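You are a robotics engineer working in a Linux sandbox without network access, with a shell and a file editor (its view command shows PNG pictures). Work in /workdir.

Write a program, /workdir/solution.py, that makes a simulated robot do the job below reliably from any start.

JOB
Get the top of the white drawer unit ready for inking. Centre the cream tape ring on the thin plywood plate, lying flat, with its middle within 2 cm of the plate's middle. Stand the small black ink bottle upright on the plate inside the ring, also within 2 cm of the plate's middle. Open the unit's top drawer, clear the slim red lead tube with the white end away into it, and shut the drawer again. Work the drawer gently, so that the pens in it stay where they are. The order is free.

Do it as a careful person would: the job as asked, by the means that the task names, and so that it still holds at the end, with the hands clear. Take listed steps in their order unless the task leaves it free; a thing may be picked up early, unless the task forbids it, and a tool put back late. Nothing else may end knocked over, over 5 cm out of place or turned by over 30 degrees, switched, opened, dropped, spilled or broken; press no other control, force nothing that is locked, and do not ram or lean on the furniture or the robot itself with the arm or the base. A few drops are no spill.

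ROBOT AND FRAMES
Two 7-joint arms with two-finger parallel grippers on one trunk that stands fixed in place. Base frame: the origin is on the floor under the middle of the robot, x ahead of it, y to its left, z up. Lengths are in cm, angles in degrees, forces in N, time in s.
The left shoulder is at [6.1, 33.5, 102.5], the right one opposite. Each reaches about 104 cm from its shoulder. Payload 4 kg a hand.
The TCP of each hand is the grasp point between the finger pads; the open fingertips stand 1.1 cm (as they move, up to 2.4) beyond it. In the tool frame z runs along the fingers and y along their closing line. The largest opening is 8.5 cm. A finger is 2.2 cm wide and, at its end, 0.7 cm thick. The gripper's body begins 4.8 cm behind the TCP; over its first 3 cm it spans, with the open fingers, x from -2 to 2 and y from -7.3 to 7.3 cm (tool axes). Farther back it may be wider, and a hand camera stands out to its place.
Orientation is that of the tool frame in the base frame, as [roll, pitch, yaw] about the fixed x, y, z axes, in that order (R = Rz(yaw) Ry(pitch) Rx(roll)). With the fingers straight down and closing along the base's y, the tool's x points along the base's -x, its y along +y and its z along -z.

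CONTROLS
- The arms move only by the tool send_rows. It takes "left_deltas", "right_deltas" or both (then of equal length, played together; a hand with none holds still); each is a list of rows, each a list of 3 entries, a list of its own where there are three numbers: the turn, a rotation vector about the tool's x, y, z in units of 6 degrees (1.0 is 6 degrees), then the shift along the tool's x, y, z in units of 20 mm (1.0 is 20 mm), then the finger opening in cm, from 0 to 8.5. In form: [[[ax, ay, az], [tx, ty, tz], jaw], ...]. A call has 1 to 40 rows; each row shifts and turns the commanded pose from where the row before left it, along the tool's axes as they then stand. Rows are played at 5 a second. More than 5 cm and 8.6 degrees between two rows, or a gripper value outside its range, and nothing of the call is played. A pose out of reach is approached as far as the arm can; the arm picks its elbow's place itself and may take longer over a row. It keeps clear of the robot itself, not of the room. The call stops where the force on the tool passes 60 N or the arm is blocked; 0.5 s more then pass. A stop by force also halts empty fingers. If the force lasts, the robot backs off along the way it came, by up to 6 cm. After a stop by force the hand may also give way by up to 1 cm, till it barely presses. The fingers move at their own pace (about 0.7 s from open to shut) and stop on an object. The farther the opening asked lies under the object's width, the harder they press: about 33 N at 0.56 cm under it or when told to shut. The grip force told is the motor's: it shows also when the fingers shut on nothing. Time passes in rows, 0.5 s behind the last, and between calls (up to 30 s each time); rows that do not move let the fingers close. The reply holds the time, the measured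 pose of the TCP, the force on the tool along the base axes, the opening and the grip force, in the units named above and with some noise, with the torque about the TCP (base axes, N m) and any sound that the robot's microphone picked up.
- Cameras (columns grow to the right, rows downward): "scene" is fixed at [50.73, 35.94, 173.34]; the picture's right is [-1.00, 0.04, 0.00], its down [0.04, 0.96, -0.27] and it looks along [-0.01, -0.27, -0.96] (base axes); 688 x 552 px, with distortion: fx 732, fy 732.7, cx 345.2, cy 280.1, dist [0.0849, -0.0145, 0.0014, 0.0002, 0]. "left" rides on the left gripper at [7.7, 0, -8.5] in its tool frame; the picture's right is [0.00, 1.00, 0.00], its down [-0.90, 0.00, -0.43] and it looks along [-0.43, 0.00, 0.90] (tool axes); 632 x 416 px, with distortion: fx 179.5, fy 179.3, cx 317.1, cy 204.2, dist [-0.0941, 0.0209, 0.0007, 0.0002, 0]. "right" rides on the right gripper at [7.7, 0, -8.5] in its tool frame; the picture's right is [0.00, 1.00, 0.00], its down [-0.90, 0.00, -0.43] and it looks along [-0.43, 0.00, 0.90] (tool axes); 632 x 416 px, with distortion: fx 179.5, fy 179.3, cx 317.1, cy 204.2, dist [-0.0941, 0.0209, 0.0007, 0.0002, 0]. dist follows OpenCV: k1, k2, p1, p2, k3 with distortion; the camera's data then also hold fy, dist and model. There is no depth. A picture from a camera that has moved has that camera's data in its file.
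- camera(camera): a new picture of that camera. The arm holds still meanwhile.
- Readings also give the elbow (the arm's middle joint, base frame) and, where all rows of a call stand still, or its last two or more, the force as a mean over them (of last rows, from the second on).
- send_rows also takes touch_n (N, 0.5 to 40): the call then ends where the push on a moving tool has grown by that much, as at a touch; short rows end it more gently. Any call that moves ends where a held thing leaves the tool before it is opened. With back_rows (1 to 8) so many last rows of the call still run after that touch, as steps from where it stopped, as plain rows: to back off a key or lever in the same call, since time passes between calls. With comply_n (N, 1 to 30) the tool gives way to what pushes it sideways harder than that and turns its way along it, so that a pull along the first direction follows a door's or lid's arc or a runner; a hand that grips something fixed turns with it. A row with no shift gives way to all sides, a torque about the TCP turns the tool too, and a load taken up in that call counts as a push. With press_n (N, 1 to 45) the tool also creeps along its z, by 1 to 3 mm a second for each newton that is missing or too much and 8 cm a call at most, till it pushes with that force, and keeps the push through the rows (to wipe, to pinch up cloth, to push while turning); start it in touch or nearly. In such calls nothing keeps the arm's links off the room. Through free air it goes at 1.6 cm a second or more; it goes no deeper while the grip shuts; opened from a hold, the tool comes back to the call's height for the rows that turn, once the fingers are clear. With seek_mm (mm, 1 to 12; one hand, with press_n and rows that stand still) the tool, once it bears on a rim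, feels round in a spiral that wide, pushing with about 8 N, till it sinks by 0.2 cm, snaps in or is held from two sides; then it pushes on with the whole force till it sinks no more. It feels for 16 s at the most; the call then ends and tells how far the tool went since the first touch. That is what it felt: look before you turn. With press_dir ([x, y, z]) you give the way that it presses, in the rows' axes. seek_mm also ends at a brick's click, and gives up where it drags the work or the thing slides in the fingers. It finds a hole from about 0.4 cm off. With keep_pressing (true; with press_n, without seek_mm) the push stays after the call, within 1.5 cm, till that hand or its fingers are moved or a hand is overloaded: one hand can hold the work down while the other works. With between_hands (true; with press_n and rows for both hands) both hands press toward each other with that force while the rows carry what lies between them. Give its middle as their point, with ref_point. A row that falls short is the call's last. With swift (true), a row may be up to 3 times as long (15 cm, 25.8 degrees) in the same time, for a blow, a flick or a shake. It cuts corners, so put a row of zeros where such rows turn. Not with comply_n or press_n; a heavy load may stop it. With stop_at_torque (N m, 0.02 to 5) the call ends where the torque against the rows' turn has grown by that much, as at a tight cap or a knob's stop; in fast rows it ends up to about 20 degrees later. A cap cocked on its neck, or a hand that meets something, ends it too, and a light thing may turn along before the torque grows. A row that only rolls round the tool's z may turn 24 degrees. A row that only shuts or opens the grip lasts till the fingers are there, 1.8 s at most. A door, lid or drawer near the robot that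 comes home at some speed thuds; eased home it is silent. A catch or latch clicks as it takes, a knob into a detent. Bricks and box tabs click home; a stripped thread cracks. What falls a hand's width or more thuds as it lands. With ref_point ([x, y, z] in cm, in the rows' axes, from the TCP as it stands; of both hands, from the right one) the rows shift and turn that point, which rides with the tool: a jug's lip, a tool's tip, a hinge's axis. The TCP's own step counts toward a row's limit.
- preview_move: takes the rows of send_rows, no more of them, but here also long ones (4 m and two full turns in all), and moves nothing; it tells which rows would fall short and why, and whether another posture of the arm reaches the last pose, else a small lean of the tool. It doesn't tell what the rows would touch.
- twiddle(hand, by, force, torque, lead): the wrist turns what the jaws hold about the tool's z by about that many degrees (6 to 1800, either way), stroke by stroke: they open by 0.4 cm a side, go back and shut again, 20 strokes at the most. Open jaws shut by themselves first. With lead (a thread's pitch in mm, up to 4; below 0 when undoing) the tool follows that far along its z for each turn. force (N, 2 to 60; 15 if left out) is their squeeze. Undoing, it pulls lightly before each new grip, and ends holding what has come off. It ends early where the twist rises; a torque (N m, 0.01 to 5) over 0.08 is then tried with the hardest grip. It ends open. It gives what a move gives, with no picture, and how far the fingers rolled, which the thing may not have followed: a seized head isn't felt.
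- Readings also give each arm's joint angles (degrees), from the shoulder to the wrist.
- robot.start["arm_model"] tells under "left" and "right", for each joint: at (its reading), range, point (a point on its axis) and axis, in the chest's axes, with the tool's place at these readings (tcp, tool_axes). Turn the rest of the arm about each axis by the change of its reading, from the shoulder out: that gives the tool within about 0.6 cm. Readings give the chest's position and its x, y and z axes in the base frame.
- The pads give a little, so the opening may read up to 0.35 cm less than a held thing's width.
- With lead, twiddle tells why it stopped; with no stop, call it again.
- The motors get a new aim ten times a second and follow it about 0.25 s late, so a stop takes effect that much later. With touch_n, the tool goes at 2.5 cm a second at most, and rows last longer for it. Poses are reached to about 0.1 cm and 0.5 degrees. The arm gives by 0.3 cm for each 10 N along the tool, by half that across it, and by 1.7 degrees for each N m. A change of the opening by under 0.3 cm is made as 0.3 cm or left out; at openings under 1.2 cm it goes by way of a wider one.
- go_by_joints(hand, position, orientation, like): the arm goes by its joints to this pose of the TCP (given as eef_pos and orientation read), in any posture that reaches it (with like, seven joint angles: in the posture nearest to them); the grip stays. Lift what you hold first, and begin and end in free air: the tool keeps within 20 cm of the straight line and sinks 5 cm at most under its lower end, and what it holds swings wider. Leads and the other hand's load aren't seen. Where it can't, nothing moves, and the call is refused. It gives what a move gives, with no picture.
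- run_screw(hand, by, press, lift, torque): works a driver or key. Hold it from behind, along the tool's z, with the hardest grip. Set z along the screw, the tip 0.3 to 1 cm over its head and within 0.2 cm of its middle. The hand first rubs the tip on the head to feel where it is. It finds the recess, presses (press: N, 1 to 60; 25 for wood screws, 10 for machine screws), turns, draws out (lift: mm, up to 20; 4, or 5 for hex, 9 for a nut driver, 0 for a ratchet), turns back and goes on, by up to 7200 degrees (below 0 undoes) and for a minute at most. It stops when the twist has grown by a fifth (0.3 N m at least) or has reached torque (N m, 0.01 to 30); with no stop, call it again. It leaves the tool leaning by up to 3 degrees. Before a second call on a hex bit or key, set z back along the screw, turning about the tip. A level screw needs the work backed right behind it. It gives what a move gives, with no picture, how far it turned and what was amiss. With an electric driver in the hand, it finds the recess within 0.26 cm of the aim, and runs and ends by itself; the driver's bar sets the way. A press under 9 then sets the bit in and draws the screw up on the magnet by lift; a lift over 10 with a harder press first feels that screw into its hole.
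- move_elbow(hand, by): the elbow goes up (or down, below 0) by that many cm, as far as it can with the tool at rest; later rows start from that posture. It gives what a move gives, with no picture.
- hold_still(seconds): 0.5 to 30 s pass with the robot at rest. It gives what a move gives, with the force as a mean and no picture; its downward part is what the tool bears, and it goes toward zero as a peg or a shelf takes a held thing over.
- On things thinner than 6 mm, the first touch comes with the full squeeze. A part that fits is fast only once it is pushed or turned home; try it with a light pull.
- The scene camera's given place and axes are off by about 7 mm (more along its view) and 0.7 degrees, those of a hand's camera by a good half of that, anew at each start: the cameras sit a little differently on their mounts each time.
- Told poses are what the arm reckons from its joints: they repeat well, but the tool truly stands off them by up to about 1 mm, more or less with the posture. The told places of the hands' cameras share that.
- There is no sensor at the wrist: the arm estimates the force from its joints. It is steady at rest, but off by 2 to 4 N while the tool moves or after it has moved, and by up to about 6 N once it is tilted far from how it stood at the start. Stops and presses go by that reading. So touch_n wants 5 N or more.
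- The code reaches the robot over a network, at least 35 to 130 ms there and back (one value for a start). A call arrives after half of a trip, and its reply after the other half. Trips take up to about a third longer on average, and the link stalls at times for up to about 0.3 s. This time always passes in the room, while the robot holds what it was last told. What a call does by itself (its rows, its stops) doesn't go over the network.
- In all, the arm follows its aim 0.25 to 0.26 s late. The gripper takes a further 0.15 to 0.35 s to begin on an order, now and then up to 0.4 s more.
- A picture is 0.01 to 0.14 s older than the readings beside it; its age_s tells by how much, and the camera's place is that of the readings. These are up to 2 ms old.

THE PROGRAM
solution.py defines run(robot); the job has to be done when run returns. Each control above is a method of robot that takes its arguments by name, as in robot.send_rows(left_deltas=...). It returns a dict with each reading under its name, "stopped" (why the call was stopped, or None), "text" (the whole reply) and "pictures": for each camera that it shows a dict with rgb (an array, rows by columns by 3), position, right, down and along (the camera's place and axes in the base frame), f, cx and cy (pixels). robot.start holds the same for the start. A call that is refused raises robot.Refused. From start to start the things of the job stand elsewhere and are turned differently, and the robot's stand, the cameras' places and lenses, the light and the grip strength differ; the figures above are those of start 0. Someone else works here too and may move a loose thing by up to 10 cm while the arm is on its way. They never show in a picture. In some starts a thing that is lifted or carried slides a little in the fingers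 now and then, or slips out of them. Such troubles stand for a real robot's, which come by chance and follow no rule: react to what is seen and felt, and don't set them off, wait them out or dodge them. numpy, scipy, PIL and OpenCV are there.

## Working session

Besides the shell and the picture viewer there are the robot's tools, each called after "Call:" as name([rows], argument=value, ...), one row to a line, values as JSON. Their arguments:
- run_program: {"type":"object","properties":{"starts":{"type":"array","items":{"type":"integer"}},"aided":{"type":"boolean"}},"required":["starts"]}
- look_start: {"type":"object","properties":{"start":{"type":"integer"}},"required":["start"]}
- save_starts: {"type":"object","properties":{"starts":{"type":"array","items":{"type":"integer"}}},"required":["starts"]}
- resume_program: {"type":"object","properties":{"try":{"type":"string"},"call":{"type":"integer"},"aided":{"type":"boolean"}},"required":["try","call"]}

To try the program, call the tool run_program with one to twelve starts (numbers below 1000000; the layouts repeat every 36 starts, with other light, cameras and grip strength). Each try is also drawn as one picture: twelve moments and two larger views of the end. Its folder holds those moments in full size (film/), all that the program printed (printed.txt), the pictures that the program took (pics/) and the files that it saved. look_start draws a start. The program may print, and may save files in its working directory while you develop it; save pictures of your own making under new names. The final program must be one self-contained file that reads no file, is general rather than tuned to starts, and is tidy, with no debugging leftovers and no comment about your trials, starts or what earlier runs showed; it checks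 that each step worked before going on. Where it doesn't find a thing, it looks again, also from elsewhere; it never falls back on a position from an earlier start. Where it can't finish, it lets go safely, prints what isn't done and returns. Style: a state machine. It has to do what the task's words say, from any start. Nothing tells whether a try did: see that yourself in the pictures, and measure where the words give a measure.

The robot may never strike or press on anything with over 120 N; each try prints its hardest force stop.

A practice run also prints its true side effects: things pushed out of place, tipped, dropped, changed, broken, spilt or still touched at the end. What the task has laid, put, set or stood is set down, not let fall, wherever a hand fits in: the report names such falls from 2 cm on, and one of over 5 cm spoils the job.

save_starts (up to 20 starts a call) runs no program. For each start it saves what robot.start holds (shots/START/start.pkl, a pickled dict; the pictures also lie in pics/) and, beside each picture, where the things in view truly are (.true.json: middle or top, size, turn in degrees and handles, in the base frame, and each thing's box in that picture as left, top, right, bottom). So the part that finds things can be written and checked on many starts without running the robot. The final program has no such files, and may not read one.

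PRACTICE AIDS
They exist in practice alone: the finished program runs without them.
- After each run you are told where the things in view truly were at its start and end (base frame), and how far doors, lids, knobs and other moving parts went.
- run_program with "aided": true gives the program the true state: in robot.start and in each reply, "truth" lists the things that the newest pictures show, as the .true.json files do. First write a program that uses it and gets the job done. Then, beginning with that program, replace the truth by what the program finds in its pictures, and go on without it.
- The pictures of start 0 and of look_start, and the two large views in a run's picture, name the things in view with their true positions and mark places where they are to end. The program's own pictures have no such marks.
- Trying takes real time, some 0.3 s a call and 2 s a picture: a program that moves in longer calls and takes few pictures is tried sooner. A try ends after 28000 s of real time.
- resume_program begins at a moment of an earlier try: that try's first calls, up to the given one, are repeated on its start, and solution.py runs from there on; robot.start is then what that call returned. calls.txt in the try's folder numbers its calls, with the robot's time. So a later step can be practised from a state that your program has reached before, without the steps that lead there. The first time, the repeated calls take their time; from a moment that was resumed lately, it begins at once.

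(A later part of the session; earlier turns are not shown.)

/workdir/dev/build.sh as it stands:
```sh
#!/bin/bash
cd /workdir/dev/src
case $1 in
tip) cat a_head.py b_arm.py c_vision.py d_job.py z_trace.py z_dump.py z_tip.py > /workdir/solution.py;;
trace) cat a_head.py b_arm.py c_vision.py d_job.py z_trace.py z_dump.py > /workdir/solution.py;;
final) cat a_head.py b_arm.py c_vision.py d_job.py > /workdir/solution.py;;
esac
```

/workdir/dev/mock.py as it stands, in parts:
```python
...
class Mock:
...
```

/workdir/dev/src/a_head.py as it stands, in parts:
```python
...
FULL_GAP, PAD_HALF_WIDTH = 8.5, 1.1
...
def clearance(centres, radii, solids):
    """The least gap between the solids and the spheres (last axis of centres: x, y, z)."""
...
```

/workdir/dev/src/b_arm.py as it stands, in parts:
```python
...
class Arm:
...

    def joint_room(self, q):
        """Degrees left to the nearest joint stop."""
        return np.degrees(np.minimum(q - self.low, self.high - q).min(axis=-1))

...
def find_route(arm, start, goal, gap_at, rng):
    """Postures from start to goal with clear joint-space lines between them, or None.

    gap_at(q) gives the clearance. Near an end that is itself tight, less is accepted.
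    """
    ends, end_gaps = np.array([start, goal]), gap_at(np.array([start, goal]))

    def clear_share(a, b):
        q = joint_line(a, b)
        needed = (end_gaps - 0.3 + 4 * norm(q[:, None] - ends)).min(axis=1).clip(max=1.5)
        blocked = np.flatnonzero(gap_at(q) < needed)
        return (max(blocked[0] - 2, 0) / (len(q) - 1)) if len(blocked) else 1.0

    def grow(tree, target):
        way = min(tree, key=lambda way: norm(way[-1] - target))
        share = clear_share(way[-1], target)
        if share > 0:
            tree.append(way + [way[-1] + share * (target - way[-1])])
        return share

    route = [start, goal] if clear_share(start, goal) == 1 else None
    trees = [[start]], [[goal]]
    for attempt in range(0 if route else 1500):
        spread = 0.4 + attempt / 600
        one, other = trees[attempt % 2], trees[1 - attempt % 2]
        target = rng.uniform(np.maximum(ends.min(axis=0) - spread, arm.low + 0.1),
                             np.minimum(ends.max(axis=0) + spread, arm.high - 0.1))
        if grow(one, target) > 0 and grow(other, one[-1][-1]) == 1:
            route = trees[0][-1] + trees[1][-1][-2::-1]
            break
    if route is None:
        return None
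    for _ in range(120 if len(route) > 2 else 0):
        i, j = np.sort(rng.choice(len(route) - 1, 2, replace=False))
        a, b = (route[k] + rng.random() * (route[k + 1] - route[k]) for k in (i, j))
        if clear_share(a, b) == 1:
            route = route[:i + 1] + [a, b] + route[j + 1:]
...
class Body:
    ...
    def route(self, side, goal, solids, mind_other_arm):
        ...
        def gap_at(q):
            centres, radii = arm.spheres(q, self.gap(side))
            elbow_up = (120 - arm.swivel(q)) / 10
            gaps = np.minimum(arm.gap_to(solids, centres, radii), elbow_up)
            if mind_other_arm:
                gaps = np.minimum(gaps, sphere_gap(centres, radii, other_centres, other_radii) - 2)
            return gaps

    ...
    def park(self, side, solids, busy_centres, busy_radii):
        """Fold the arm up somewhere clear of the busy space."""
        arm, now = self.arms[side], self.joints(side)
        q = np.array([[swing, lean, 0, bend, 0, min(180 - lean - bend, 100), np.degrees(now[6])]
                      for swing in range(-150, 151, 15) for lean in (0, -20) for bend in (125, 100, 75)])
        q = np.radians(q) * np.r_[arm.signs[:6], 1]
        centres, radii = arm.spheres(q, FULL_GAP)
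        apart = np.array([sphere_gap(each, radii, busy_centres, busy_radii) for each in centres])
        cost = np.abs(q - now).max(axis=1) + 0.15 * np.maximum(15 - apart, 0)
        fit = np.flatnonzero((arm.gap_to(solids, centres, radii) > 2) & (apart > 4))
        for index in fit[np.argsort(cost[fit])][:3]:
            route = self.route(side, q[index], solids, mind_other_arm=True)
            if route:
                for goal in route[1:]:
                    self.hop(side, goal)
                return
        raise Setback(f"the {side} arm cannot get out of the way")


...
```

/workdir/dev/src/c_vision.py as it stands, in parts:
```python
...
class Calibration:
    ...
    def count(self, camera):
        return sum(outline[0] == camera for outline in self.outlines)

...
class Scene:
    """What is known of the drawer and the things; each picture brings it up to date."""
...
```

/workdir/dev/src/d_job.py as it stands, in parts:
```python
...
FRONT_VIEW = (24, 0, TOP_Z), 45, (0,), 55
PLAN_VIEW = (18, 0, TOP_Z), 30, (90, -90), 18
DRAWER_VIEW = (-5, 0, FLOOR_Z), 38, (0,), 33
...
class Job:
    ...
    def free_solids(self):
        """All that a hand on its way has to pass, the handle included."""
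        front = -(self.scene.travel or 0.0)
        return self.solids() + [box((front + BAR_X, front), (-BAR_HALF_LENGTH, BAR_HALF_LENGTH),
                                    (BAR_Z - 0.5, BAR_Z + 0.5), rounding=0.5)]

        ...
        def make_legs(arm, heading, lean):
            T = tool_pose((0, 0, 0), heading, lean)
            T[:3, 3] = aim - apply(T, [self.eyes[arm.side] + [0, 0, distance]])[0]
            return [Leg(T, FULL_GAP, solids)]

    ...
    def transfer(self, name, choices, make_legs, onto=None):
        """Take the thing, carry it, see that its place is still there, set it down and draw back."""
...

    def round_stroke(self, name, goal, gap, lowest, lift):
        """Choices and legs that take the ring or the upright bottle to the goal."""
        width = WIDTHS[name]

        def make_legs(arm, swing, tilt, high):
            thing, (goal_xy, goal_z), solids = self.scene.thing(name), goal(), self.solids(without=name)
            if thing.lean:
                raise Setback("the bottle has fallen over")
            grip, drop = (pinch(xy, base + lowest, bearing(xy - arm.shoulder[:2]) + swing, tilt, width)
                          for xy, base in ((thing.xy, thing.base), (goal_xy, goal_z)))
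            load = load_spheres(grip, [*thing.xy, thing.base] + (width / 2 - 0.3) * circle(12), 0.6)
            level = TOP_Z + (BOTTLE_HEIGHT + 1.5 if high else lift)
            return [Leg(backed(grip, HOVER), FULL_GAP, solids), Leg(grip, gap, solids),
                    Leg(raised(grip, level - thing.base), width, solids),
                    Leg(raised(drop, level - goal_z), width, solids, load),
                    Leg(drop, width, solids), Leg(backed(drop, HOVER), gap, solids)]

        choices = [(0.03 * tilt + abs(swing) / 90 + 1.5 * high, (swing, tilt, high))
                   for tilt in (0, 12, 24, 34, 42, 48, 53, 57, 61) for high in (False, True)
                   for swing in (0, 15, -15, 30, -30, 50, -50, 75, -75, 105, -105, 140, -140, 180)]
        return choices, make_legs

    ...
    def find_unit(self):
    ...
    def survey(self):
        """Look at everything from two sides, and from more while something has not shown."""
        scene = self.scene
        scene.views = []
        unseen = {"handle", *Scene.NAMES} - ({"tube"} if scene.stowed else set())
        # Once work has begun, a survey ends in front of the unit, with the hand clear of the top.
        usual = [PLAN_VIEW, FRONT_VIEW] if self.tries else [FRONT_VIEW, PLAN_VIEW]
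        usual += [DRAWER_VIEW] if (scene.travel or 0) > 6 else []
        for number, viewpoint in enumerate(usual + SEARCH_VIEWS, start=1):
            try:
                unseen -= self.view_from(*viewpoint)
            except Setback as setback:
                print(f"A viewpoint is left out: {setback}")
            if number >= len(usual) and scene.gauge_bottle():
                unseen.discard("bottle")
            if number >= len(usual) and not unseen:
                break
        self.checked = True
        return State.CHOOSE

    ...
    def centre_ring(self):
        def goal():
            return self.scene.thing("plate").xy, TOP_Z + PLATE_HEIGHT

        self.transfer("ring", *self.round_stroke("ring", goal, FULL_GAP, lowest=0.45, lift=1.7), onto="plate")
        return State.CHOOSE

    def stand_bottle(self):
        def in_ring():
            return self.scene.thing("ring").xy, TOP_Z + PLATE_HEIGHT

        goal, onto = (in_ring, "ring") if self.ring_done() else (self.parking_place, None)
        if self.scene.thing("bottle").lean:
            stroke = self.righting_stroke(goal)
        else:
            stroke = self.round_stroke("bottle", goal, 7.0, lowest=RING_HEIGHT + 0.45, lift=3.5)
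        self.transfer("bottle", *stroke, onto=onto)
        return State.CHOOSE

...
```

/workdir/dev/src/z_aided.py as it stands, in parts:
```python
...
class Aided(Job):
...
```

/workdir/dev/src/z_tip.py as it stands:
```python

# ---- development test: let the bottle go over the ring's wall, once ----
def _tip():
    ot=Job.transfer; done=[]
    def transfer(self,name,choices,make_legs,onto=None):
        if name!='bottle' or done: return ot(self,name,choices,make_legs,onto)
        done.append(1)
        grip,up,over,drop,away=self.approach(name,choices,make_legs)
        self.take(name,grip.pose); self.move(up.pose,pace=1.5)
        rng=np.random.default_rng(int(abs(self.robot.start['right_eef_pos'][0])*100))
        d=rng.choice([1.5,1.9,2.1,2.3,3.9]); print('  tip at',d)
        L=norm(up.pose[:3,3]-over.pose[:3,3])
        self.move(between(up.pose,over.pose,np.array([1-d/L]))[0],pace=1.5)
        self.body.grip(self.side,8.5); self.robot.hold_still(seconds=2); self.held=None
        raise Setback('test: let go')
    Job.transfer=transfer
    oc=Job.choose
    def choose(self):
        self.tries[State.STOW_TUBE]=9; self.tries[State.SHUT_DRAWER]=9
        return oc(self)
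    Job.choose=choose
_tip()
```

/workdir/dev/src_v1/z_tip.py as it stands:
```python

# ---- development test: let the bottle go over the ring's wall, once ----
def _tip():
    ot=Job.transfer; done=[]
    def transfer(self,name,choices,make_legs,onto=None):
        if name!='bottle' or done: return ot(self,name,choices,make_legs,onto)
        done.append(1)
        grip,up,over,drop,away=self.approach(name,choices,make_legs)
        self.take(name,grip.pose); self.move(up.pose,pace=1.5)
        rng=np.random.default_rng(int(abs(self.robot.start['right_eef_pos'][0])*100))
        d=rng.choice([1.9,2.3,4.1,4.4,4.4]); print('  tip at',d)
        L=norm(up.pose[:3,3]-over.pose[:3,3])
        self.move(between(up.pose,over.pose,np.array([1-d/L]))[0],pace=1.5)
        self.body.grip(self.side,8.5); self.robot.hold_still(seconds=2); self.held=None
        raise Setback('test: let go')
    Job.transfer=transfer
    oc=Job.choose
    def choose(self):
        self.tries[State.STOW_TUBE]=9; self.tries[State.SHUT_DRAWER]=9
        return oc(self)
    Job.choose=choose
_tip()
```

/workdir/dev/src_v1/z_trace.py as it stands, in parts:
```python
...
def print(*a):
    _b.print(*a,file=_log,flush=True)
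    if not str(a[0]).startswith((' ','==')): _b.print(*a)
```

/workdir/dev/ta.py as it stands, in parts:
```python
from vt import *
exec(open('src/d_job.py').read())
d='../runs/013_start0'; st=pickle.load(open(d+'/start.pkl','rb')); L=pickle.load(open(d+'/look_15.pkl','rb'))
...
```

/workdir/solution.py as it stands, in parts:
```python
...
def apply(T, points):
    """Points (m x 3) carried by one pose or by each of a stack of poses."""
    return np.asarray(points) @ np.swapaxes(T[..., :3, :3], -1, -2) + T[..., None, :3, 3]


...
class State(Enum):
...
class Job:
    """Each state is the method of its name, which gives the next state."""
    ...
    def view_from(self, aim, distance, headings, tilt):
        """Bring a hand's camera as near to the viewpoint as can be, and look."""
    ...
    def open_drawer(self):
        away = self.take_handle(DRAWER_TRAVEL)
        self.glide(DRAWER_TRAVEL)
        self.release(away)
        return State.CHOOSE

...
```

```bash
cd /workdir/dev; python3 - <<'E'
def sub(p,a,b):
    s=open(p).read(); assert s.count(a)==1,(p,a,s.count(a)); open(p,'w').write(s.replace(a,b))
B,C,D='src/b_arm.py','src/c_vision.py','src/d_job.py'
sub(D,"def round_stroke(self, name, goal, gap, lowest, lift):","def round_stroke(self, name, goal, gaps, lowest, lift):")
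sub(D,"def make_legs(arm, swing, tilt, high):","def make_legs(arm, swing, tilt, high, gap):")
sub(D,'''        choices = [(0.03 * tilt + abs(swing) / 90 + 1.5 * high, (swing, tilt, high))
                   for tilt in (0, 12, 24, 34, 42, 48, 53, 57, 61) for high in (False, True)
''','''        choices = [(0.03 * tilt + abs(swing) / 90 + 1.5 * high + 2 * (max(gaps) - gap), (swing, tilt, high, gap))
                   for tilt in (0, 12, 24, 34, 42, 48, 53, 57, 61) for high in (False, True) for gap in gaps
''')
sub(D,'''        self.transfer("ring", *self.round_stroke("ring", goal, FULL_GAP, lowest=0.45, lift=1.7), onto="plate")''','''        self.transfer("ring", *self.round_stroke("ring", goal, [FULL_GAP], lowest=0.45, lift=1.7), onto="plate")''')
sub(D,'''self.round_stroke("bottle", goal, 7.0, lowest''','''self.round_stroke("bottle", goal, [7.0, 4.6], lowest''')
sub(D,'''        unseen = {"handle", *Scene.NAMES} - ({"tube"} if scene.stowed else set())
        # Once work has begun, a survey ends in front of the unit, with the hand clear of the top.
        usual = [PLAN_VIEW, FRONT_VIEW] if self.tries else [FRONT_VIEW, PLAN_VIEW]
        usual += [DRAWER_VIEW] if (scene.travel or 0) > 6 else []
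''','''        unseen = set(Scene.NAMES) - ({"tube"} if scene.stowed else set())
        # Once work has begun, a survey ends in front of the unit, with the hand clear of the top.
        usual = [PLAN_VIEW, FRONT_VIEW] if self.tries else [FRONT_VIEW, PLAN_VIEW]
        if (scene.travel or 0) > 6:
            usual.append(DRAWER_VIEW)
        else:
            unseen.add("handle")
''')
sub(B,'''    def joint_room(self, q):''','''    def folded(self, swing, lean, bend, roll):
        """A posture with the arm drawn in and the fingers about down; the angles are in degrees."""
        return np.radians(np.r_[self.signs[:6] * [swing, lean, 0, bend, 0, min(180 - lean - bend, 100)], roll])

    def joint_room(self, q):''')
sub(B,'''        q = np.array([[swing, lean, 0, bend, 0, min(180 - lean - bend, 100), np.degrees(now[6])]
                      for swing in range(-150, 151, 15) for lean in (0, -20) for bend in (125, 100, 75)])
        q = np.radians(q) * np.r_[arm.signs[:6], 1]
''','''        q = np.array([arm.folded(swing, lean, bend, np.degrees(now[6]))
                      for swing in range(-150, 151, 15) for lean in (0, -20) for bend in (125, 100, 75)])
''')
sub(B,'''        if grow(one, target) > 0 and grow(other, one[-1][-1]) == 1:
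''','''        if attempt > 40 and rng.random() < 0.5:
            swing, roll = np.degrees([target[0] * arm.signs[0], target[6]])
            target = arm.folded(swing, rng.uniform(-45, 10), rng.uniform(95, 138), roll)
        if grow(one, target) > 0 and grow(two, one[-1][-1]) == 1:
''')
sub(B,"one, other = trees[attempt % 2]","one, two = trees[attempt % 2]")
sub(B,'''    gap_at(q) gives the clearance. Near an end that is itself tight, less is accepted.
''','''    gap_at(q) gives the clearance. Near an end that is itself tight, less is accepted.
    A tree grows from each end toward postures drawn by chance, many of them folded.
''')
E
cat > rt.py <<'E'
import sys,io,contextlib
from mock import *
def one(a):
    s,seed=a; m=Mock(s); J=Aided(m)
    with contextlib.redirect_stdout(io.StringIO()): J.find_unit()
    J.scene.travel=22; J.body.rng=np.random.default_rng(seed); t=time.process_time()
    goal=np.radians([33, 63, 72, 91, -57, 85, -157] if s==22 else [29, 60, 41, 60, -37, 71, 69])
    r=J.body.route('left',goal,J.free_solids(),False)
    return s,seed,'%.1f'%(time.process_time()-t),r and [np.degrees(q).round().astype(int).tolist() for q in r[1:-1]]
if __name__=='__main__':
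    from multiprocessing import Pool
    with Pool(2) as p:
        for r in p.imap(one,[(s,k) for s in(22,105,130,141) for k in range(4)]): print(*r,flush=True)
E
python3 rt.py
```

```text
22 0 2.5 [[-128, 21, -24, 82, 8, 79, -128], [-105, 1, -3, 102, -3, 81, -140], [-98, -12, -1, 123, -1, 71, -137], [-55, -18, 0, 129, 0, 68, -117], [-19, -22, 0, 123, 0, 79, -131], [16, -13, 0, 100, 0, 92, -141], [28, 44, 16, 97, -3, 86, -139], [32, 64, 63, 92, -58, 85, -157]]
22 1 2.1 [[-108, 58, -62, 65, 47, 90, -130], [-122, 21, -30, 90, 17, 96, -126], [-122, 1, -19, 97, 9, 98, -124], [-82, -21, -6, 105, 3, 95, -122], [-29, -27, 0, 110, 0, 90, -121], [20, -9, 0, 106, -1, 84, -132], [37, 51, 37, 81, -64, 89, -135]]
22 2 1.7 [[-119, 45, -24, 63, 26, 75, -121], [-96, 5, 5, 89, 20, 90, -123], [-93, -14, 2, 103, 3, 92, -123], [-11, -28, 0, 101, 0, 100, -156], [20, 45, -30, 84, 0, 76, -141]]
22 3 2.0 [[-105, 62, -65, 58, 52, 90, -133], [-128, 4, -4, 105, 3, 73, -128], [-101, -7, -1, 104, 1, 82, -123], [-52, -26, 4, 101, -1, 96, -115], [-37, -29, 3, 100, 0, 97, -112], [53, 2, -9, 124, 4, 72, -141]]
105 0 1.8 [[-98, 25, -20, 84, 20, 79, -88], [-94, -10, -3, 101, 5, 90, -44], [-76, -26, 0, 114, 0, 93, -45], [12, -19, 0, 114, 0, 85, -96], [36, 8, 10, 99, -13, 79, -69]]
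105 1 3.0 [[-103, 41, -38, 79, 22, 80, -93], [-106, -17, -4, 116, -1, 80, -68], [-51, -27, 0, 112, 0, 87, -100], [2, -32, 0, 101, -1, 94, -90], [25, 19, -8, 70, -46, 81, 42]]
105 2 2.3 [[-103, 23, -25, 88, 9, 78, -75], [-98, 0, -7, 101, 0, 80, -77], [-91, -22, 2, 116, -2, 82, -112], [23, -34, 0, 102, 0, 97, -156], [31, 49, 17, 64, -20, 66, 20]]
105 3 1.7 [[-109, 20, -31, 91, 14, 77, -86], [-114, -11, 0, 106, 1, 81, -11], [-70, -23, -1, 108, 5, 90, -47], [-7, -35, -2, 107, 1, 98, -95], [6, -21, -2, 102, -2, 93, -73], [22, 18, -1, 89, -9, 81, -5]]
130 0 0.9 [[-23, 11, -42, 117, -45, 73, -113], [3, 28, -19, 106, -46, 73, -72], [10, 36, -4, 95, -44, 72, -38]]
130 1 0.7 [[-95, -27, -72, 115, -31, 73, -125], [-16, 3, -25, 93, -39, 72, -4], [5, 17, -5, 84, -40, 72, 29], [20, 41, 21, 70, -39, 71, 53]]
130 2 0.9 [[-92, -26, -71, 113, -29, 72, -131], [-69, -19, -59, 106, -29, 70, -109], [11, 13, -9, 79, -30, 65, -20]]
130 3 0.5 [[-71, -16, -60, 111, -30, 72, -95], [-22, 3, -35, 103, -31, 72, -27], [2, 18, -16, 94, -33, 71, 9]]
141 0 1.4 [[-110, 38, -37, 77, 20, 65, -75], [-103, -30, 0, 120, -1, 85, 23], [-34, -25, 0, 119, 0, 85, -60], [8, -14, -2, 114, -1, 81, -97], [25, 17, 2, 97, -13, 74, -73]]
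141 1 1.6 [[-106, 51, -59, 85, 40, 75, -126], [-106, 45, -50, 73, 13, 76, -32], [-108, -21, 2, 118, -1, 81, 48], [-25, -32, 0, 118, 0, 89, 27], [-5, 4, -19, 112, -8, 76, 49], [-1, 26, -31, 105, -12, 70, 62], [22, 38, 2, 78, -35, 73, 62]]
141 2 1.4 [[-101, 22, -19, 98, 12, 72, -92], [-104, -30, 0, 109, 0, 95, -116], [4, -16, 0, 127, 0, 68, -149], [28, 23, -2, 98, -2, 62, -87]]
141 3 1.8 [[-117, 14, -11, 116, 6, 56, -66], [-90, -9, 0, 121, 0, 68, -114], [-78, -16, 0, 120, 0, 76, -142], [-42, -22, -7, 115, 3, 84, -138], [-28, -22, -11, 113, 6, 86, -130], [1, 1, -51, 111, 25, 75, -117], [16, 32, -7, 86, -5, 73, -21], [28, 59, 34, 63, -33, 71, 64]]
```

```bash
cd /workdir/dev; for k in 0 3 4 5; do python3 mock.py $k $(seq 0 35) 105 130 141 | grep -v "^[0-9]* t[0-9]* cpu1\?[0-9] hops[0-9]* \(<moved[^>]*> \)\?[^<]*<The job is done.>$" | cut -c1-420; echo "-- $k"; done
```

```text
-- 0
-- 3
-- 4
-- 5
```

```bash
cd /workdir/dev; cat > src/z_left.py <<'E'

# ---- development probe: the left arm is preferred; ends after the drawer is open ----
_bp=best_plan
def best_plan(arms,postures,penalties,choices,make_legs):
    return _bp(arms,postures,{'left':0,'right':8},choices,make_legs)
Job.stow_tube=lambda self:State.END
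E
./build.sh trace; cat src/z_left.py >> ../solution.py
```

```text
(no output)
```

Call:
run_program(starts=[22,105,141,130], aided=true)

```text
start 22: the program ran to its end; ended at 68 s after 24 calls; force stops 0; side effects: none; picture: runs/018_start22/film.png
truly, at the start (base frame, cm): drafting tape middle [72.7, 36.3, 71.3], turned -45.0 degrees; plywood blank middle [70.7, 38.2, 70.2], turned 45.0 degrees; ink bottle middle [72.1, 15.6, 73.3], turned -45.0 degrees; white unit top drawer middle [69.5, 29.9, 61.0], slid to 0.6 (shut 0.0, open 38.0); lead tube middle [54.7, 34.1, 70.4], turned -138.0 degrees; lettering machine write button middle [9.9, 96.5, 81.2], slid to -0.0 (shut 0.0, open 0.3); lettering machine p key middle [7.8, 93.3, 81.2], slid to -0.0 (shut 0.0, open 0.3); lettering machine o key middle [5.8, 95.3, 81.2], slid to -0.0 (shut 0.0, open 0.3); lettering machine l key middle [4.5, 92.6, 81.2], slid to -0.0 (shut 0.0, open 0.3); lettering machine clear key middle [3.3, 89.9, 81.2], slid to -0.0 (shut 0.0, open 0.3); lettering machine i key middle [3.9, 97.2, 81.2], slid to -0.0 (shut 0.0, open 0.3); lettering machine k key middle [2.5, 94.6, 81.2], slid to -0.0 (shut 0.0, open 0.3); lettering machine u key middle [1.9, 99.2, 81.2], slid to -0.0 (shut 0.0, open 0.3); lettering machine j key middle [0.5, 96.6, 81.2], slid to -0.0 (shut 0.0, open 0.3); lettering machine m key middle [-0.8, 94.0, 81.2], slid to -0.0 (shut 0.0, open 0.3); lettering machine y key middle [-0.1, 101.2, 81.2], slid to -0.0 (shut 0.0, open 0.3)
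truly, at the end (base frame, cm): drafting tape middle [72.7, 36.3, 71.3], turned -45.0 degrees; plywood blank middle [70.7, 38.2, 70.2], turned 45.0 degrees; ink bottle middle [72.1, 15.6, 73.3], turned -45.0 degrees; white unit top drawer middle [54.4, 14.8, 61.0], slid to 21.95 (shut 0.0, open 38.0); lead tube middle [54.7, 34.1, 70.4], turned -138.0 degrees; white unit top drawer inside top [57.5, 17.9, 58.8], turned -45.0 degrees; lead tube middle [38.4, 8.3, 59.2], turned -42.0 degrees; lead tube middle [41.0, 11.0, 59.2], turned -42.0 degrees; lead tube middle [46.2, 16.2, 59.2], turned -49.0 degrees; clutch pencil middle [49.1, 17.8, 59.3], turned -41.0 degrees; clutch pencil middle [51.3, 20.0, 59.3], turned -46.0 degrees; clutch pencil middle [53.5, 22.2, 59.3], turned -43.0 degrees; clutch pencil middle [55.7, 24.4, 59.3], turned -47.0 degrees; ink bottle cap middle [72.1, 15.6, 76.2], turned -45.0 degrees
truly, parts that move: white unit top drawer slides from 0 (shut) to 380 (open) mm: 6 at the start, 6 to 219.5 on the way, 219.5 at the end; lettering machine write button slides from 0 (shut) to 3 (open) mm: -0 at the start, -0 to -0 on the way, -0 at the end; lettering machine p key slides from 0 (shut) to 3 (open) mm: -0 at the start, -0 to -0 on the way, -0 at the end; lettering machine o key slides from 0 (shut) to 3 (open) mm: -0 at the start, -0 to -0 on the way, -0 at the end; lettering machine l key slides from 0 (shut) to 3 (open) mm: -0 at the start, -0 to -0 on the way, -0 at the end; lettering machine clear key slides from 0 (shut) to 3 (open) mm: -0 at the start, -0 to -0 on the way, -0 at the end; lettering machine i key slides from 0 (shut) to 3 (open) mm: -0 at the start, -0 to -0 on the way, -0 at the end; lettering machine k key slides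 from 0 (shut) to 3 (open) mm: -0 at the start, -0 to -0 on the way, -0 at the end

start 105: the program ran to its end; ended at 56 s after 20 calls; force stops 0; side effects: none; picture: runs/018_start105/film.png
truly, at the start (base frame, cm): drafting tape middle [79.7, 29.2, 71.3], turned -45.0 degrees; plywood blank middle [77.8, 31.1, 70.2], turned 45.0 degrees; ink bottle middle [79.2, 8.5, 73.3], turned -45.0 degrees; white unit top drawer middle [76.6, 22.8, 61.0], slid to 0.6 (shut 0.0, open 38.0); lead tube middle [68.0, 19.9, 70.4], turned 120.0 degrees; lettering machine p key middle [14.9, 86.2, 81.2], slid to -0.0 (shut 0.0, open 0.3); lettering machine clear key middle [10.4, 82.8, 81.2], slid to -0.0 (shut 0.0, open 0.3); lettering machine l key middle [11.6, 85.6, 81.2], slid to -0.0 (shut 0.0, open 0.3); lettering machine write button middle [17.0, 89.4, 81.2], slid to -0.0 (shut 0.0, open 0.3); lettering machine o key middle [12.9, 88.2, 81.2], slid to -0.0 (shut 0.0, open 0.3); lettering machine k key middle [9.6, 87.5, 81.2], slid to -0.0 (shut 0.0, open 0.3); lettering machine i key middle [11.0, 90.2, 81.2], slid to -0.0 (shut 0.0, open 0.3); lettering machine m key middle [6.3, 86.9, 81.2], slid to -0.0 (shut 0.0, open 0.3); lettering machine j key middle [7.6, 89.5, 81.2], slid to -0.0 (shut 0.0, open 0.3); lettering machine u key middle [9.0, 92.1, 81.2], slid to -0.0 (shut 0.0, open 0.3); lettering machine n key middle [4.3, 88.9, 81.2], slid to -0.0 (shut 0.0, open 0.3)
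truly, at the end (base frame, cm): drafting tape middle [79.7, 29.2, 71.3], turned -45.0 degrees; plywood blank middle [77.8, 31.1, 70.2], turned 45.0 degrees; ink bottle middle [79.2, 8.5, 73.3], turned -45.0 degrees; white unit top drawer middle [61.7, 7.9, 61.0], slid to 21.68 (shut 0.0, open 38.0); lead tube middle [68.0, 19.9, 70.4], turned 120.0 degrees; lead tube middle [45.6, 1.5, 59.2], turned -42.0 degrees; lead tube middle [48.3, 4.1, 59.2], turned -42.0 degrees; lead tube middle [53.4, 9.3, 59.2], turned -49.0 degrees; clutch pencil middle [56.3, 10.9, 59.3], turned -41.0 degrees; clutch pencil middle [58.6, 13.1, 59.3], turned -46.0 degrees
truly, parts that move: white unit top drawer slides from 0 (shut) to 380 (open) mm: 6 at the start, 6 to 216.8 on the way, 216.8 at the end; lettering machine p key slides from 0 (shut) to 3 (open) mm: -0 at the start, -0 to -0 on the way, -0 at the end; lettering machine clear key slides from 0 (shut) to 3 (open) mm: -0 at the start, -0 to -0 on the way, -0 at the end; lettering machine l key slides from 0 (shut) to 3 (open) mm: -0 at the start, -0 to -0 on the way, -0 at the end; lettering machine write button slides from 0 (shut) to 3 (open) mm: -0 at the start, -0 to -0 on the way, -0 at the end; lettering machine o key slides from 0 (shut) to 3 (open) mm: -0 at the start, -0 to -0 on the way, -0 at the end; lettering machine k key slides from 0 (shut) to 3 (open) mm: -0 at the start, -0 to -0 on the way, -0 at the end; lettering machine i key slides from 0 (shut) to 3 (open) mm: -0 at the start, -0 to -0 on the way, -0 at the end

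start 141: the program ran to its end; ended at 55 s after 22 calls; force stops 0; side effects: none; picture: runs/018_start141/film.png
truly, at the start (base frame, cm): drafting tape middle [79.7, 29.2, 71.3], turned -45.0 degrees; plywood blank middle [77.8, 31.1, 70.2], turned 45.0 degrees; ink bottle middle [79.2, 8.5, 73.3], turned -45.0 degrees; white unit top drawer middle [76.6, 22.9, 61.0], slid to 0.6 (shut 0.0, open 38.0); lead tube middle [68.0, 20.0, 70.4], turned 120.0 degrees; lettering machine p key middle [14.9, 86.2, 81.2], slid to -0.0 (shut 0.0, open 0.3); lettering machine clear key middle [10.4, 82.8, 81.2], slid to -0.0 (shut 0.0, open 0.3); lettering machine l key middle [11.6, 85.6, 81.2], slid to -0.0 (shut 0.0, open 0.3); lettering machine write button middle [16.9, 89.4, 81.2], slid to -0.0 (shut 0.0, open 0.3); lettering machine o key middle [12.9, 88.2, 81.2], slid to -0.0 (shut 0.0, open 0.3); lettering machine k key middle [9.6, 87.5, 81.2], slid to -0.0 (shut 0.0, open 0.3); lettering machine i key middle [10.9, 90.2, 81.2], slid to -0.0 (shut 0.0, open 0.3); lettering machine m key middle [6.3, 86.9, 81.2], slid to -0.0 (shut 0.0, open 0.3); lettering machine j key middle [7.6, 89.5, 81.2], slid to -0.0 (shut 0.0, open 0.3); lettering machine u key middle [8.9, 92.1, 81.2], slid to -0.0 (shut 0.0, open 0.3); lettering machine n key middle [4.3, 88.9, 81.2], slid to -0.0 (shut 0.0, open 0.3)
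truly, at the end (base frame, cm): drafting tape middle [79.7, 29.2, 71.3], turned -45.0 degrees; plywood blank middle [77.8, 31.1, 70.2], turned 45.0 degrees; ink bottle middle [79.2, 8.5, 73.3], turned -45.0 degrees; white unit top drawer middle [61.5, 7.7, 61.0], slid to 21.99 (shut 0.0, open 38.0); lead tube middle [68.0, 20.0, 70.4], turned 120.0 degrees; white unit top drawer inside top [64.6, 10.8, 58.8], turned -45.0 degrees; lead tube middle [45.4, 1.2, 59.2], turned -42.0 degrees; lead tube middle [48.0, 3.9, 59.2], turned -42.0 degrees; lead tube middle [53.2, 9.1, 59.2], turned -49.0 degrees; clutch pencil middle [56.1, 10.7, 59.3], turned -41.0 degrees; clutch pencil middle [58.3, 12.9, 59.3], turned -46.0 degrees; clutch pencil middle [60.5, 15.1, 59.3], turned -43.0 degrees; clutch pencil middle [62.8, 17.3, 59.3], turned -47.0 degrees
truly, parts that move: white unit top drawer slides from 0 (shut) to 380 (open) mm: 6 at the start, 6 to 219.9 on the way, 219.9 at the end; lettering machine p key slides from 0 (shut) to 3 (open) mm: -0 at the start, -0 to -0 on the way, -0 at the end; lettering machine clear key slides from 0 (shut) to 3 (open) mm: -0 at the start, -0 to -0 on the way, -0 at the end; lettering machine l key slides from 0 (shut) to 3 (open) mm: -0 at the start, -0 to -0 on the way, -0 at the end; lettering machine write button slides from 0 (shut) to 3 (open) mm: -0 at the start, -0 to -0 on the way, -0 at the end; lettering machine o key slides from 0 (shut) to 3 (open) mm: -0 at the start, -0 to -0 on the way, -0 at the end; lettering machine k key slides from 0 (shut) to 3 (open) mm: -0 at the start, -0 to -0 on the way, -0 at the end; lettering machine i key slides from 0 (shut) to 3 (open) mm: -0 at the start, -0 to -0 on the way, -0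 at the end

start 130: the program ran to its end; ended at 60 s after 21 calls; force stops 0; side effects: none; picture: runs/018_start130/film.png
truly, at the start (base frame, cm): drafting tape middle [72.7, 36.2, 71.3], turned -45.0 degrees; plywood blank middle [70.7, 38.2, 70.2], turned 45.0 degrees; ink bottle middle [72.1, 15.6, 73.3], turned -45.0 degrees; white unit top drawer middle [69.5, 29.9, 61.0], slid to 0.6 (shut 0.0, open 38.0); lead tube middle [54.7, 34.1, 70.4], turned -138.0 degrees; ink bottle cap middle [72.1, 15.6, 76.2], turned -45.0 degrees; folded drafting arm protractor head middle [82.5, -7.3, 76.6], turned to -0.0 degrees (shut -45.0, open 45.0); brochure middle [43.4, 65.2, 71.2], turned -45.0 degrees
truly, at the end (base frame, cm): drafting tape middle [72.7, 36.2, 71.3], turned -45.0 degrees; plywood blank middle [70.7, 38.2, 70.2], turned 45.0 degrees; ink bottle middle [72.1, 15.6, 73.3], turned -45.0 degrees; white unit top drawer middle [54.4, 14.8, 61.0], slid to 21.93 (shut 0.0, open 38.0); lead tube middle [54.7, 34.1, 70.4], turned -138.0 degrees; white unit top drawer inside top [57.5, 17.9, 58.8], turned -45.0 degrees; lead tube middle [38.4, 8.3, 59.2], turned -42.0 degrees; lead tube middle [41.0, 11.0, 59.2], turned -42.0 degrees; lead tube middle [46.2, 16.1, 59.2], turned -49.0 degrees; clutch pencil middle [49.1, 17.8, 59.3], turned -41.0 degrees; clutch pencil middle [51.3, 20.0, 59.3], turned -46.0 degrees; clutch pencil middle [53.5, 22.1, 59.3], turned -43.0 degrees; clutch pencil middle [55.7, 24.4, 59.3], turned -47.0 degrees; ink bottle cap middle [72.1, 15.6, 76.2], turned -45.0 degrees
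truly, parts that move: white unit top drawer slides from 0 (shut) to 380 (open) mm: 6 at the start, 6 to 219.3 on the way, 219.3 at the end; folded drafting arm protractor head turns from -45 (shut) to 45 (open) degrees: -0 at the start, -0 to -0 on the way, -0 at the end; spring clip jaw turns from 0 (shut) to 24 (open) degrees: -0 at the start, -0 to -0 on the way, -0 at the end; spring clip jaw turns from 0 (shut) to 24 (open) degrees: -0 at the start, -0 to -0 on the way, -0 at the end; spring clip jaw turns from 0 (shut) to 24 (open) degrees: -0 at the start, -0 to -0 on the way, -0 at the end; white unit second drawer slides from 0 (shut) to 380 (open) mm: 30 at the start, 30 to 30 on the way, 30 at the end; white unit third drawer slides from 0 (shut) to 380 (open) mm: 0 at the start, 0 to 0 on the way, 0 at the end
```

```bash
cd /workdir/dev; grep -h " hop left" ../runs/018*/log.txt | awk '{print $NF}' | sort -n | tail -3; cat src/z_tip.py; cat > src/z_pens.py <<'E'

# ---- development probe: where the pens lie after the first opening and after a second one ----
def _pens(J,tag):
    J.view_from(*DRAWER_VIEW); tr=[t['now'] for t in J.last if t['name']=='white unit top drawer'][0]
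    P=sorted([(round(float(p[1]),2),round(float(p[0]+tr),2),t['yaw']) for t in J.last if t['name'] in('lead tube','clutch pencil') for p in apply(J.body.base,[t['centre']]) if p[2]<65])
    print('PENS',tag,P)
_stow=Job.stow_tube
def stow_tube(self):
    _pens(self,'before'); return _stow(self)
Job.stow_tube=stow_tube
_fin=Job.finish
def finish(self):
    _fin(self); self.open_drawer(); _pens(self,'after'); return State.END
Job.finish=finish
E
./build.sh tip; cat src/z_pens.py >> ../solution.py
```

```text
4.7
4.9
4.9

# ---- development test: let the bottle go over the ring's wall, once ----
def _tip():
    ot=Job.transfer; done=[]
    def transfer(self,name,choices,make_legs,onto=None):
        if name!='bottle' or done: return ot(self,name,choices,make_legs,onto)
        done.append(1)
        grip,up,over,drop,away=self.approach(name,choices,make_legs)
        self.take(name,grip.pose); self.move(up.pose,pace=1.5)
        rng=np.random.default_rng(int(abs(self.robot.start['right_eef_pos'][0])*100))
        d=rng.choice([1.5,1.9,2.1,2.3,3.9]); print('  tip at',d)
        L=norm(up.pose[:3,3]-over.pose[:3,3])
        self.move(between(up.pose,over.pose,np.array([1-d/L]))[0],pace=1.5)
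        self.body.grip(self.side,8.5); self.robot.hold_still(seconds=2); self.held=None
        raise Setback('test: let go')
    Job.transfer=transfer
    oc=Job.choose
    def choose(self):
        self.tries[State.STOW_TUBE]=9; self.tries[State.SHUT_DRAWER]=9
        return oc(self)
    Job.choose=choose
_tip()
```

Call:
run_program(starts=[3,20], aided=true)

```text
start 3: the program ran to its end; ended at 177 s after 72 calls; force stops 0; side effects: none; picture: runs/019_start3/film.png
truly, at the start (base frame, cm): drafting tape middle [72.7, 29.2, 71.3], turned -45.0 degrees; plywood blank middle [70.7, 31.1, 70.2], turned 45.0 degrees; ink bottle middle [72.1, 8.5, 73.3], turned -45.0 degrees; white unit top drawer middle [69.5, 22.9, 61.0], slid to 0.6 (shut 0.0, open 38.0); lead tube middle [56.6, 22.8, 70.4], turned -39.0 degrees; folded drafting arm protractor head middle [82.5, -14.3, 76.6], turned to -0.0 degrees (shut -45.0, open 45.0); ink bottle cap middle [72.1, 8.5, 76.2], turned -45.0 degrees
truly, at the end (base frame, cm): drafting tape middle [70.9, 31.2, 71.3], turned -43.0 degrees; plywood blank middle [70.7, 31.2, 70.2], turned 45.0 degrees; ink bottle middle [71.1, 31.4, 73.7], turned -127.0 degrees; white unit top drawer middle [54.5, 7.8, 61.0], slid to 21.88 (shut 0.0, open 38.0); lead tube middle [56.6, 22.8, 70.4], turned -39.0 degrees; white unit top drawer inside top [57.6, 10.9, 58.8], turned -45.0 degrees; lead tube middle [38.4, 1.3, 59.2], turned -42.0 degrees; lead tube middle [41.1, 4.0, 59.2], turned -42.0 degrees; lead tube middle [46.2, 9.1, 59.2], turned -49.0 degrees; clutch pencil middle [49.1, 10.7, 59.3], turned -41.0 degrees; clutch pencil middle [51.3, 13.0, 59.3], turned -46.0 degrees; folded drafting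 arm protractor head middle [82.5, -14.3, 76.6], turned to -0.0 degrees (shut -45.0, open 45.0); clutch pencil middle [53.5, 15.1, 59.3], turned -43.0 degrees; clutch pencil middle [55.8, 17.4, 59.3], turned -47.0 degrees; spring clip jaw middle [60.1, 6.8, 48.4], turned to -0.0 degrees (shut 0.0, open 24.0); spring clip jaw middle [55.0, 12.1, 48.4], turned to -0.0 degrees (shut 0.0, open 24.0)
truly, parts that move: white unit top drawer slides from 0 (shut) to 380 (open) mm: 6 at the start, 6 to 218.8 on the way, 218.8 at the end; folded drafting arm protractor head turns from -45 (shut) to 45 (open) degrees: -0 at the start, -0 to -0 on the way, -0 at the end; spring clip jaw turns from 0 (shut) to 24 (open) degrees: -0 at the start, -0 to -0 on the way, -0 at the end; spring clip jaw turns from 0 (shut) to 24 (open) degrees: -0 at the start, -0 to -0 on the way, -0 at the end; spring clip jaw turns from 0 (shut) to 24 (open) degrees: -0 at the start, -0 to -0 on the way, -0 at the end; white unit second drawer slides from 0 (shut) to 380 (open) mm: 30 at the start, 30 to 30 on the way, 30 at the end; white unit third drawer slides from 0 (shut) to 380 (open) mm: 0 at the start, 0 to 0 on the way, 0 at the end
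STAND_BOTTLE: test: let go
Not done: the lead tube was not seen in the drawer; the drawer is not shut.
PENS after [(5.84, 19.25, -41.0), (5.86, 25.47, -43.0), (5.87, 28.72, -47.0), (5.92, 22.43, -46.0), (6.72, 5.03, -42.0), (6.73, 8.85, -42.0), (6.75, 16.06, -49.0)]

start 20: the program ran to its end; ended at 208 s after 86 calls; force stops 0; side effects: none; picture: runs/019_start20/film.png
truly, at the start (base frame, cm): drafting tape middle [69.1, 25.6, 71.3], turned -45.0 degrees; plywood blank middle [67.2, 27.6, 70.2], turned 45.0 degrees; ink bottle middle [68.6, 4.9, 73.3], turned -45.0 degrees; white unit top drawer middle [66.0, 19.3, 61.0], slid to 0.6 (shut 0.0, open 38.0); lead tube middle [60.3, 7.0, 70.4], turned -38.0 degrees; ink bottle cap middle [68.6, 4.9, 76.2], turned -45.0 degrees; folded drafting arm protractor head middle [79.0, -17.9, 76.6], turned to -0.0 degrees (shut -45.0, open 45.0); brochure middle [39.8, 54.6, 71.2], turned -45.0 degrees; folded drafting arm middle [92.6, -3.6, 75.3], turned -58.0 degrees
truly, at the end (base frame, cm): drafting tape middle [67.1, 27.5, 71.3], turned -45.0 degrees; plywood blank middle [67.2, 27.6, 70.2], turned 45.0 degrees; ink bottle middle [67.2, 27.3, 73.7], turned -91.0 degrees; white unit top drawer middle [51.0, 4.3, 61.0], slid to 21.86 (shut 0.0, open 38.0); lead tube middle [60.3, 7.0, 70.4], turned -38.0 degrees; white unit top drawer inside top [54.1, 7.4, 58.8], turned -45.0 degrees; lead tube middle [34.9, -2.2, 59.2], turned -42.0 degrees; lead tube middle [37.5, 0.4, 59.2], turned -42.0 degrees; lead tube middle [42.7, 5.6, 59.2], turned -49.0 degrees; clutch pencil middle [45.6, 7.2, 59.3], turned -41.0 degrees; clutch pencil middle [47.8, 9.4, 59.3], turned -46.0 degrees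; clutch pencil middle [50.0, 11.6, 59.3], turned -43.0 degrees; clutch pencil middle [52.3, 13.9, 59.3], turned -47.0 degrees; technical pen middle [53.9, 16.9, 59.4], turned -41.0 degrees
truly, parts that move: white unit top drawer slides from 0 (shut) to 380 (open) mm: 6 at the start, 5.9 to 218.6 on the way, 218.6 at the end; folded drafting arm protractor head turns from -45 (shut) to 45 (open) degrees: -0 at the start, -0 to -0 on the way, -0 at the end; spring clip jaw turns from 0 (shut) to 24 (open) degrees: -0 at the start, -0 to -0 on the way, -0 at the end; spring clip jaw turns from 0 (shut) to 24 (open) degrees: -0 at the start, -0 to -0 on the way, -0 at the end; white unit second drawer slides from 0 (shut) to 380 (open) mm: 30 at the start, 30 to 30 on the way, 30 at the end; spring clip jaw turns from 0 (shut) to 24 (open) degrees: -0 at the start, -0 to -0 on the way, -0 at the end; white unit third drawer slides from 0 (shut) to 380 (open) mm: 0 at the start, 0 to 0 on the way, 0 at the end
STAND_BOTTLE: test: let go
Not done: the lead tube was not seen in the drawer; the drawer is not shut.
PENS after [(5.77, 19.4, -41.0), (5.78, 22.51, -46.0), (5.79, 25.62, -43.0), (5.81, 28.87, -47.0), (6.63, 5.18, -42.0), (6.65, 8.86, -42.0), (6.68, 16.21, -49.0)]
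```

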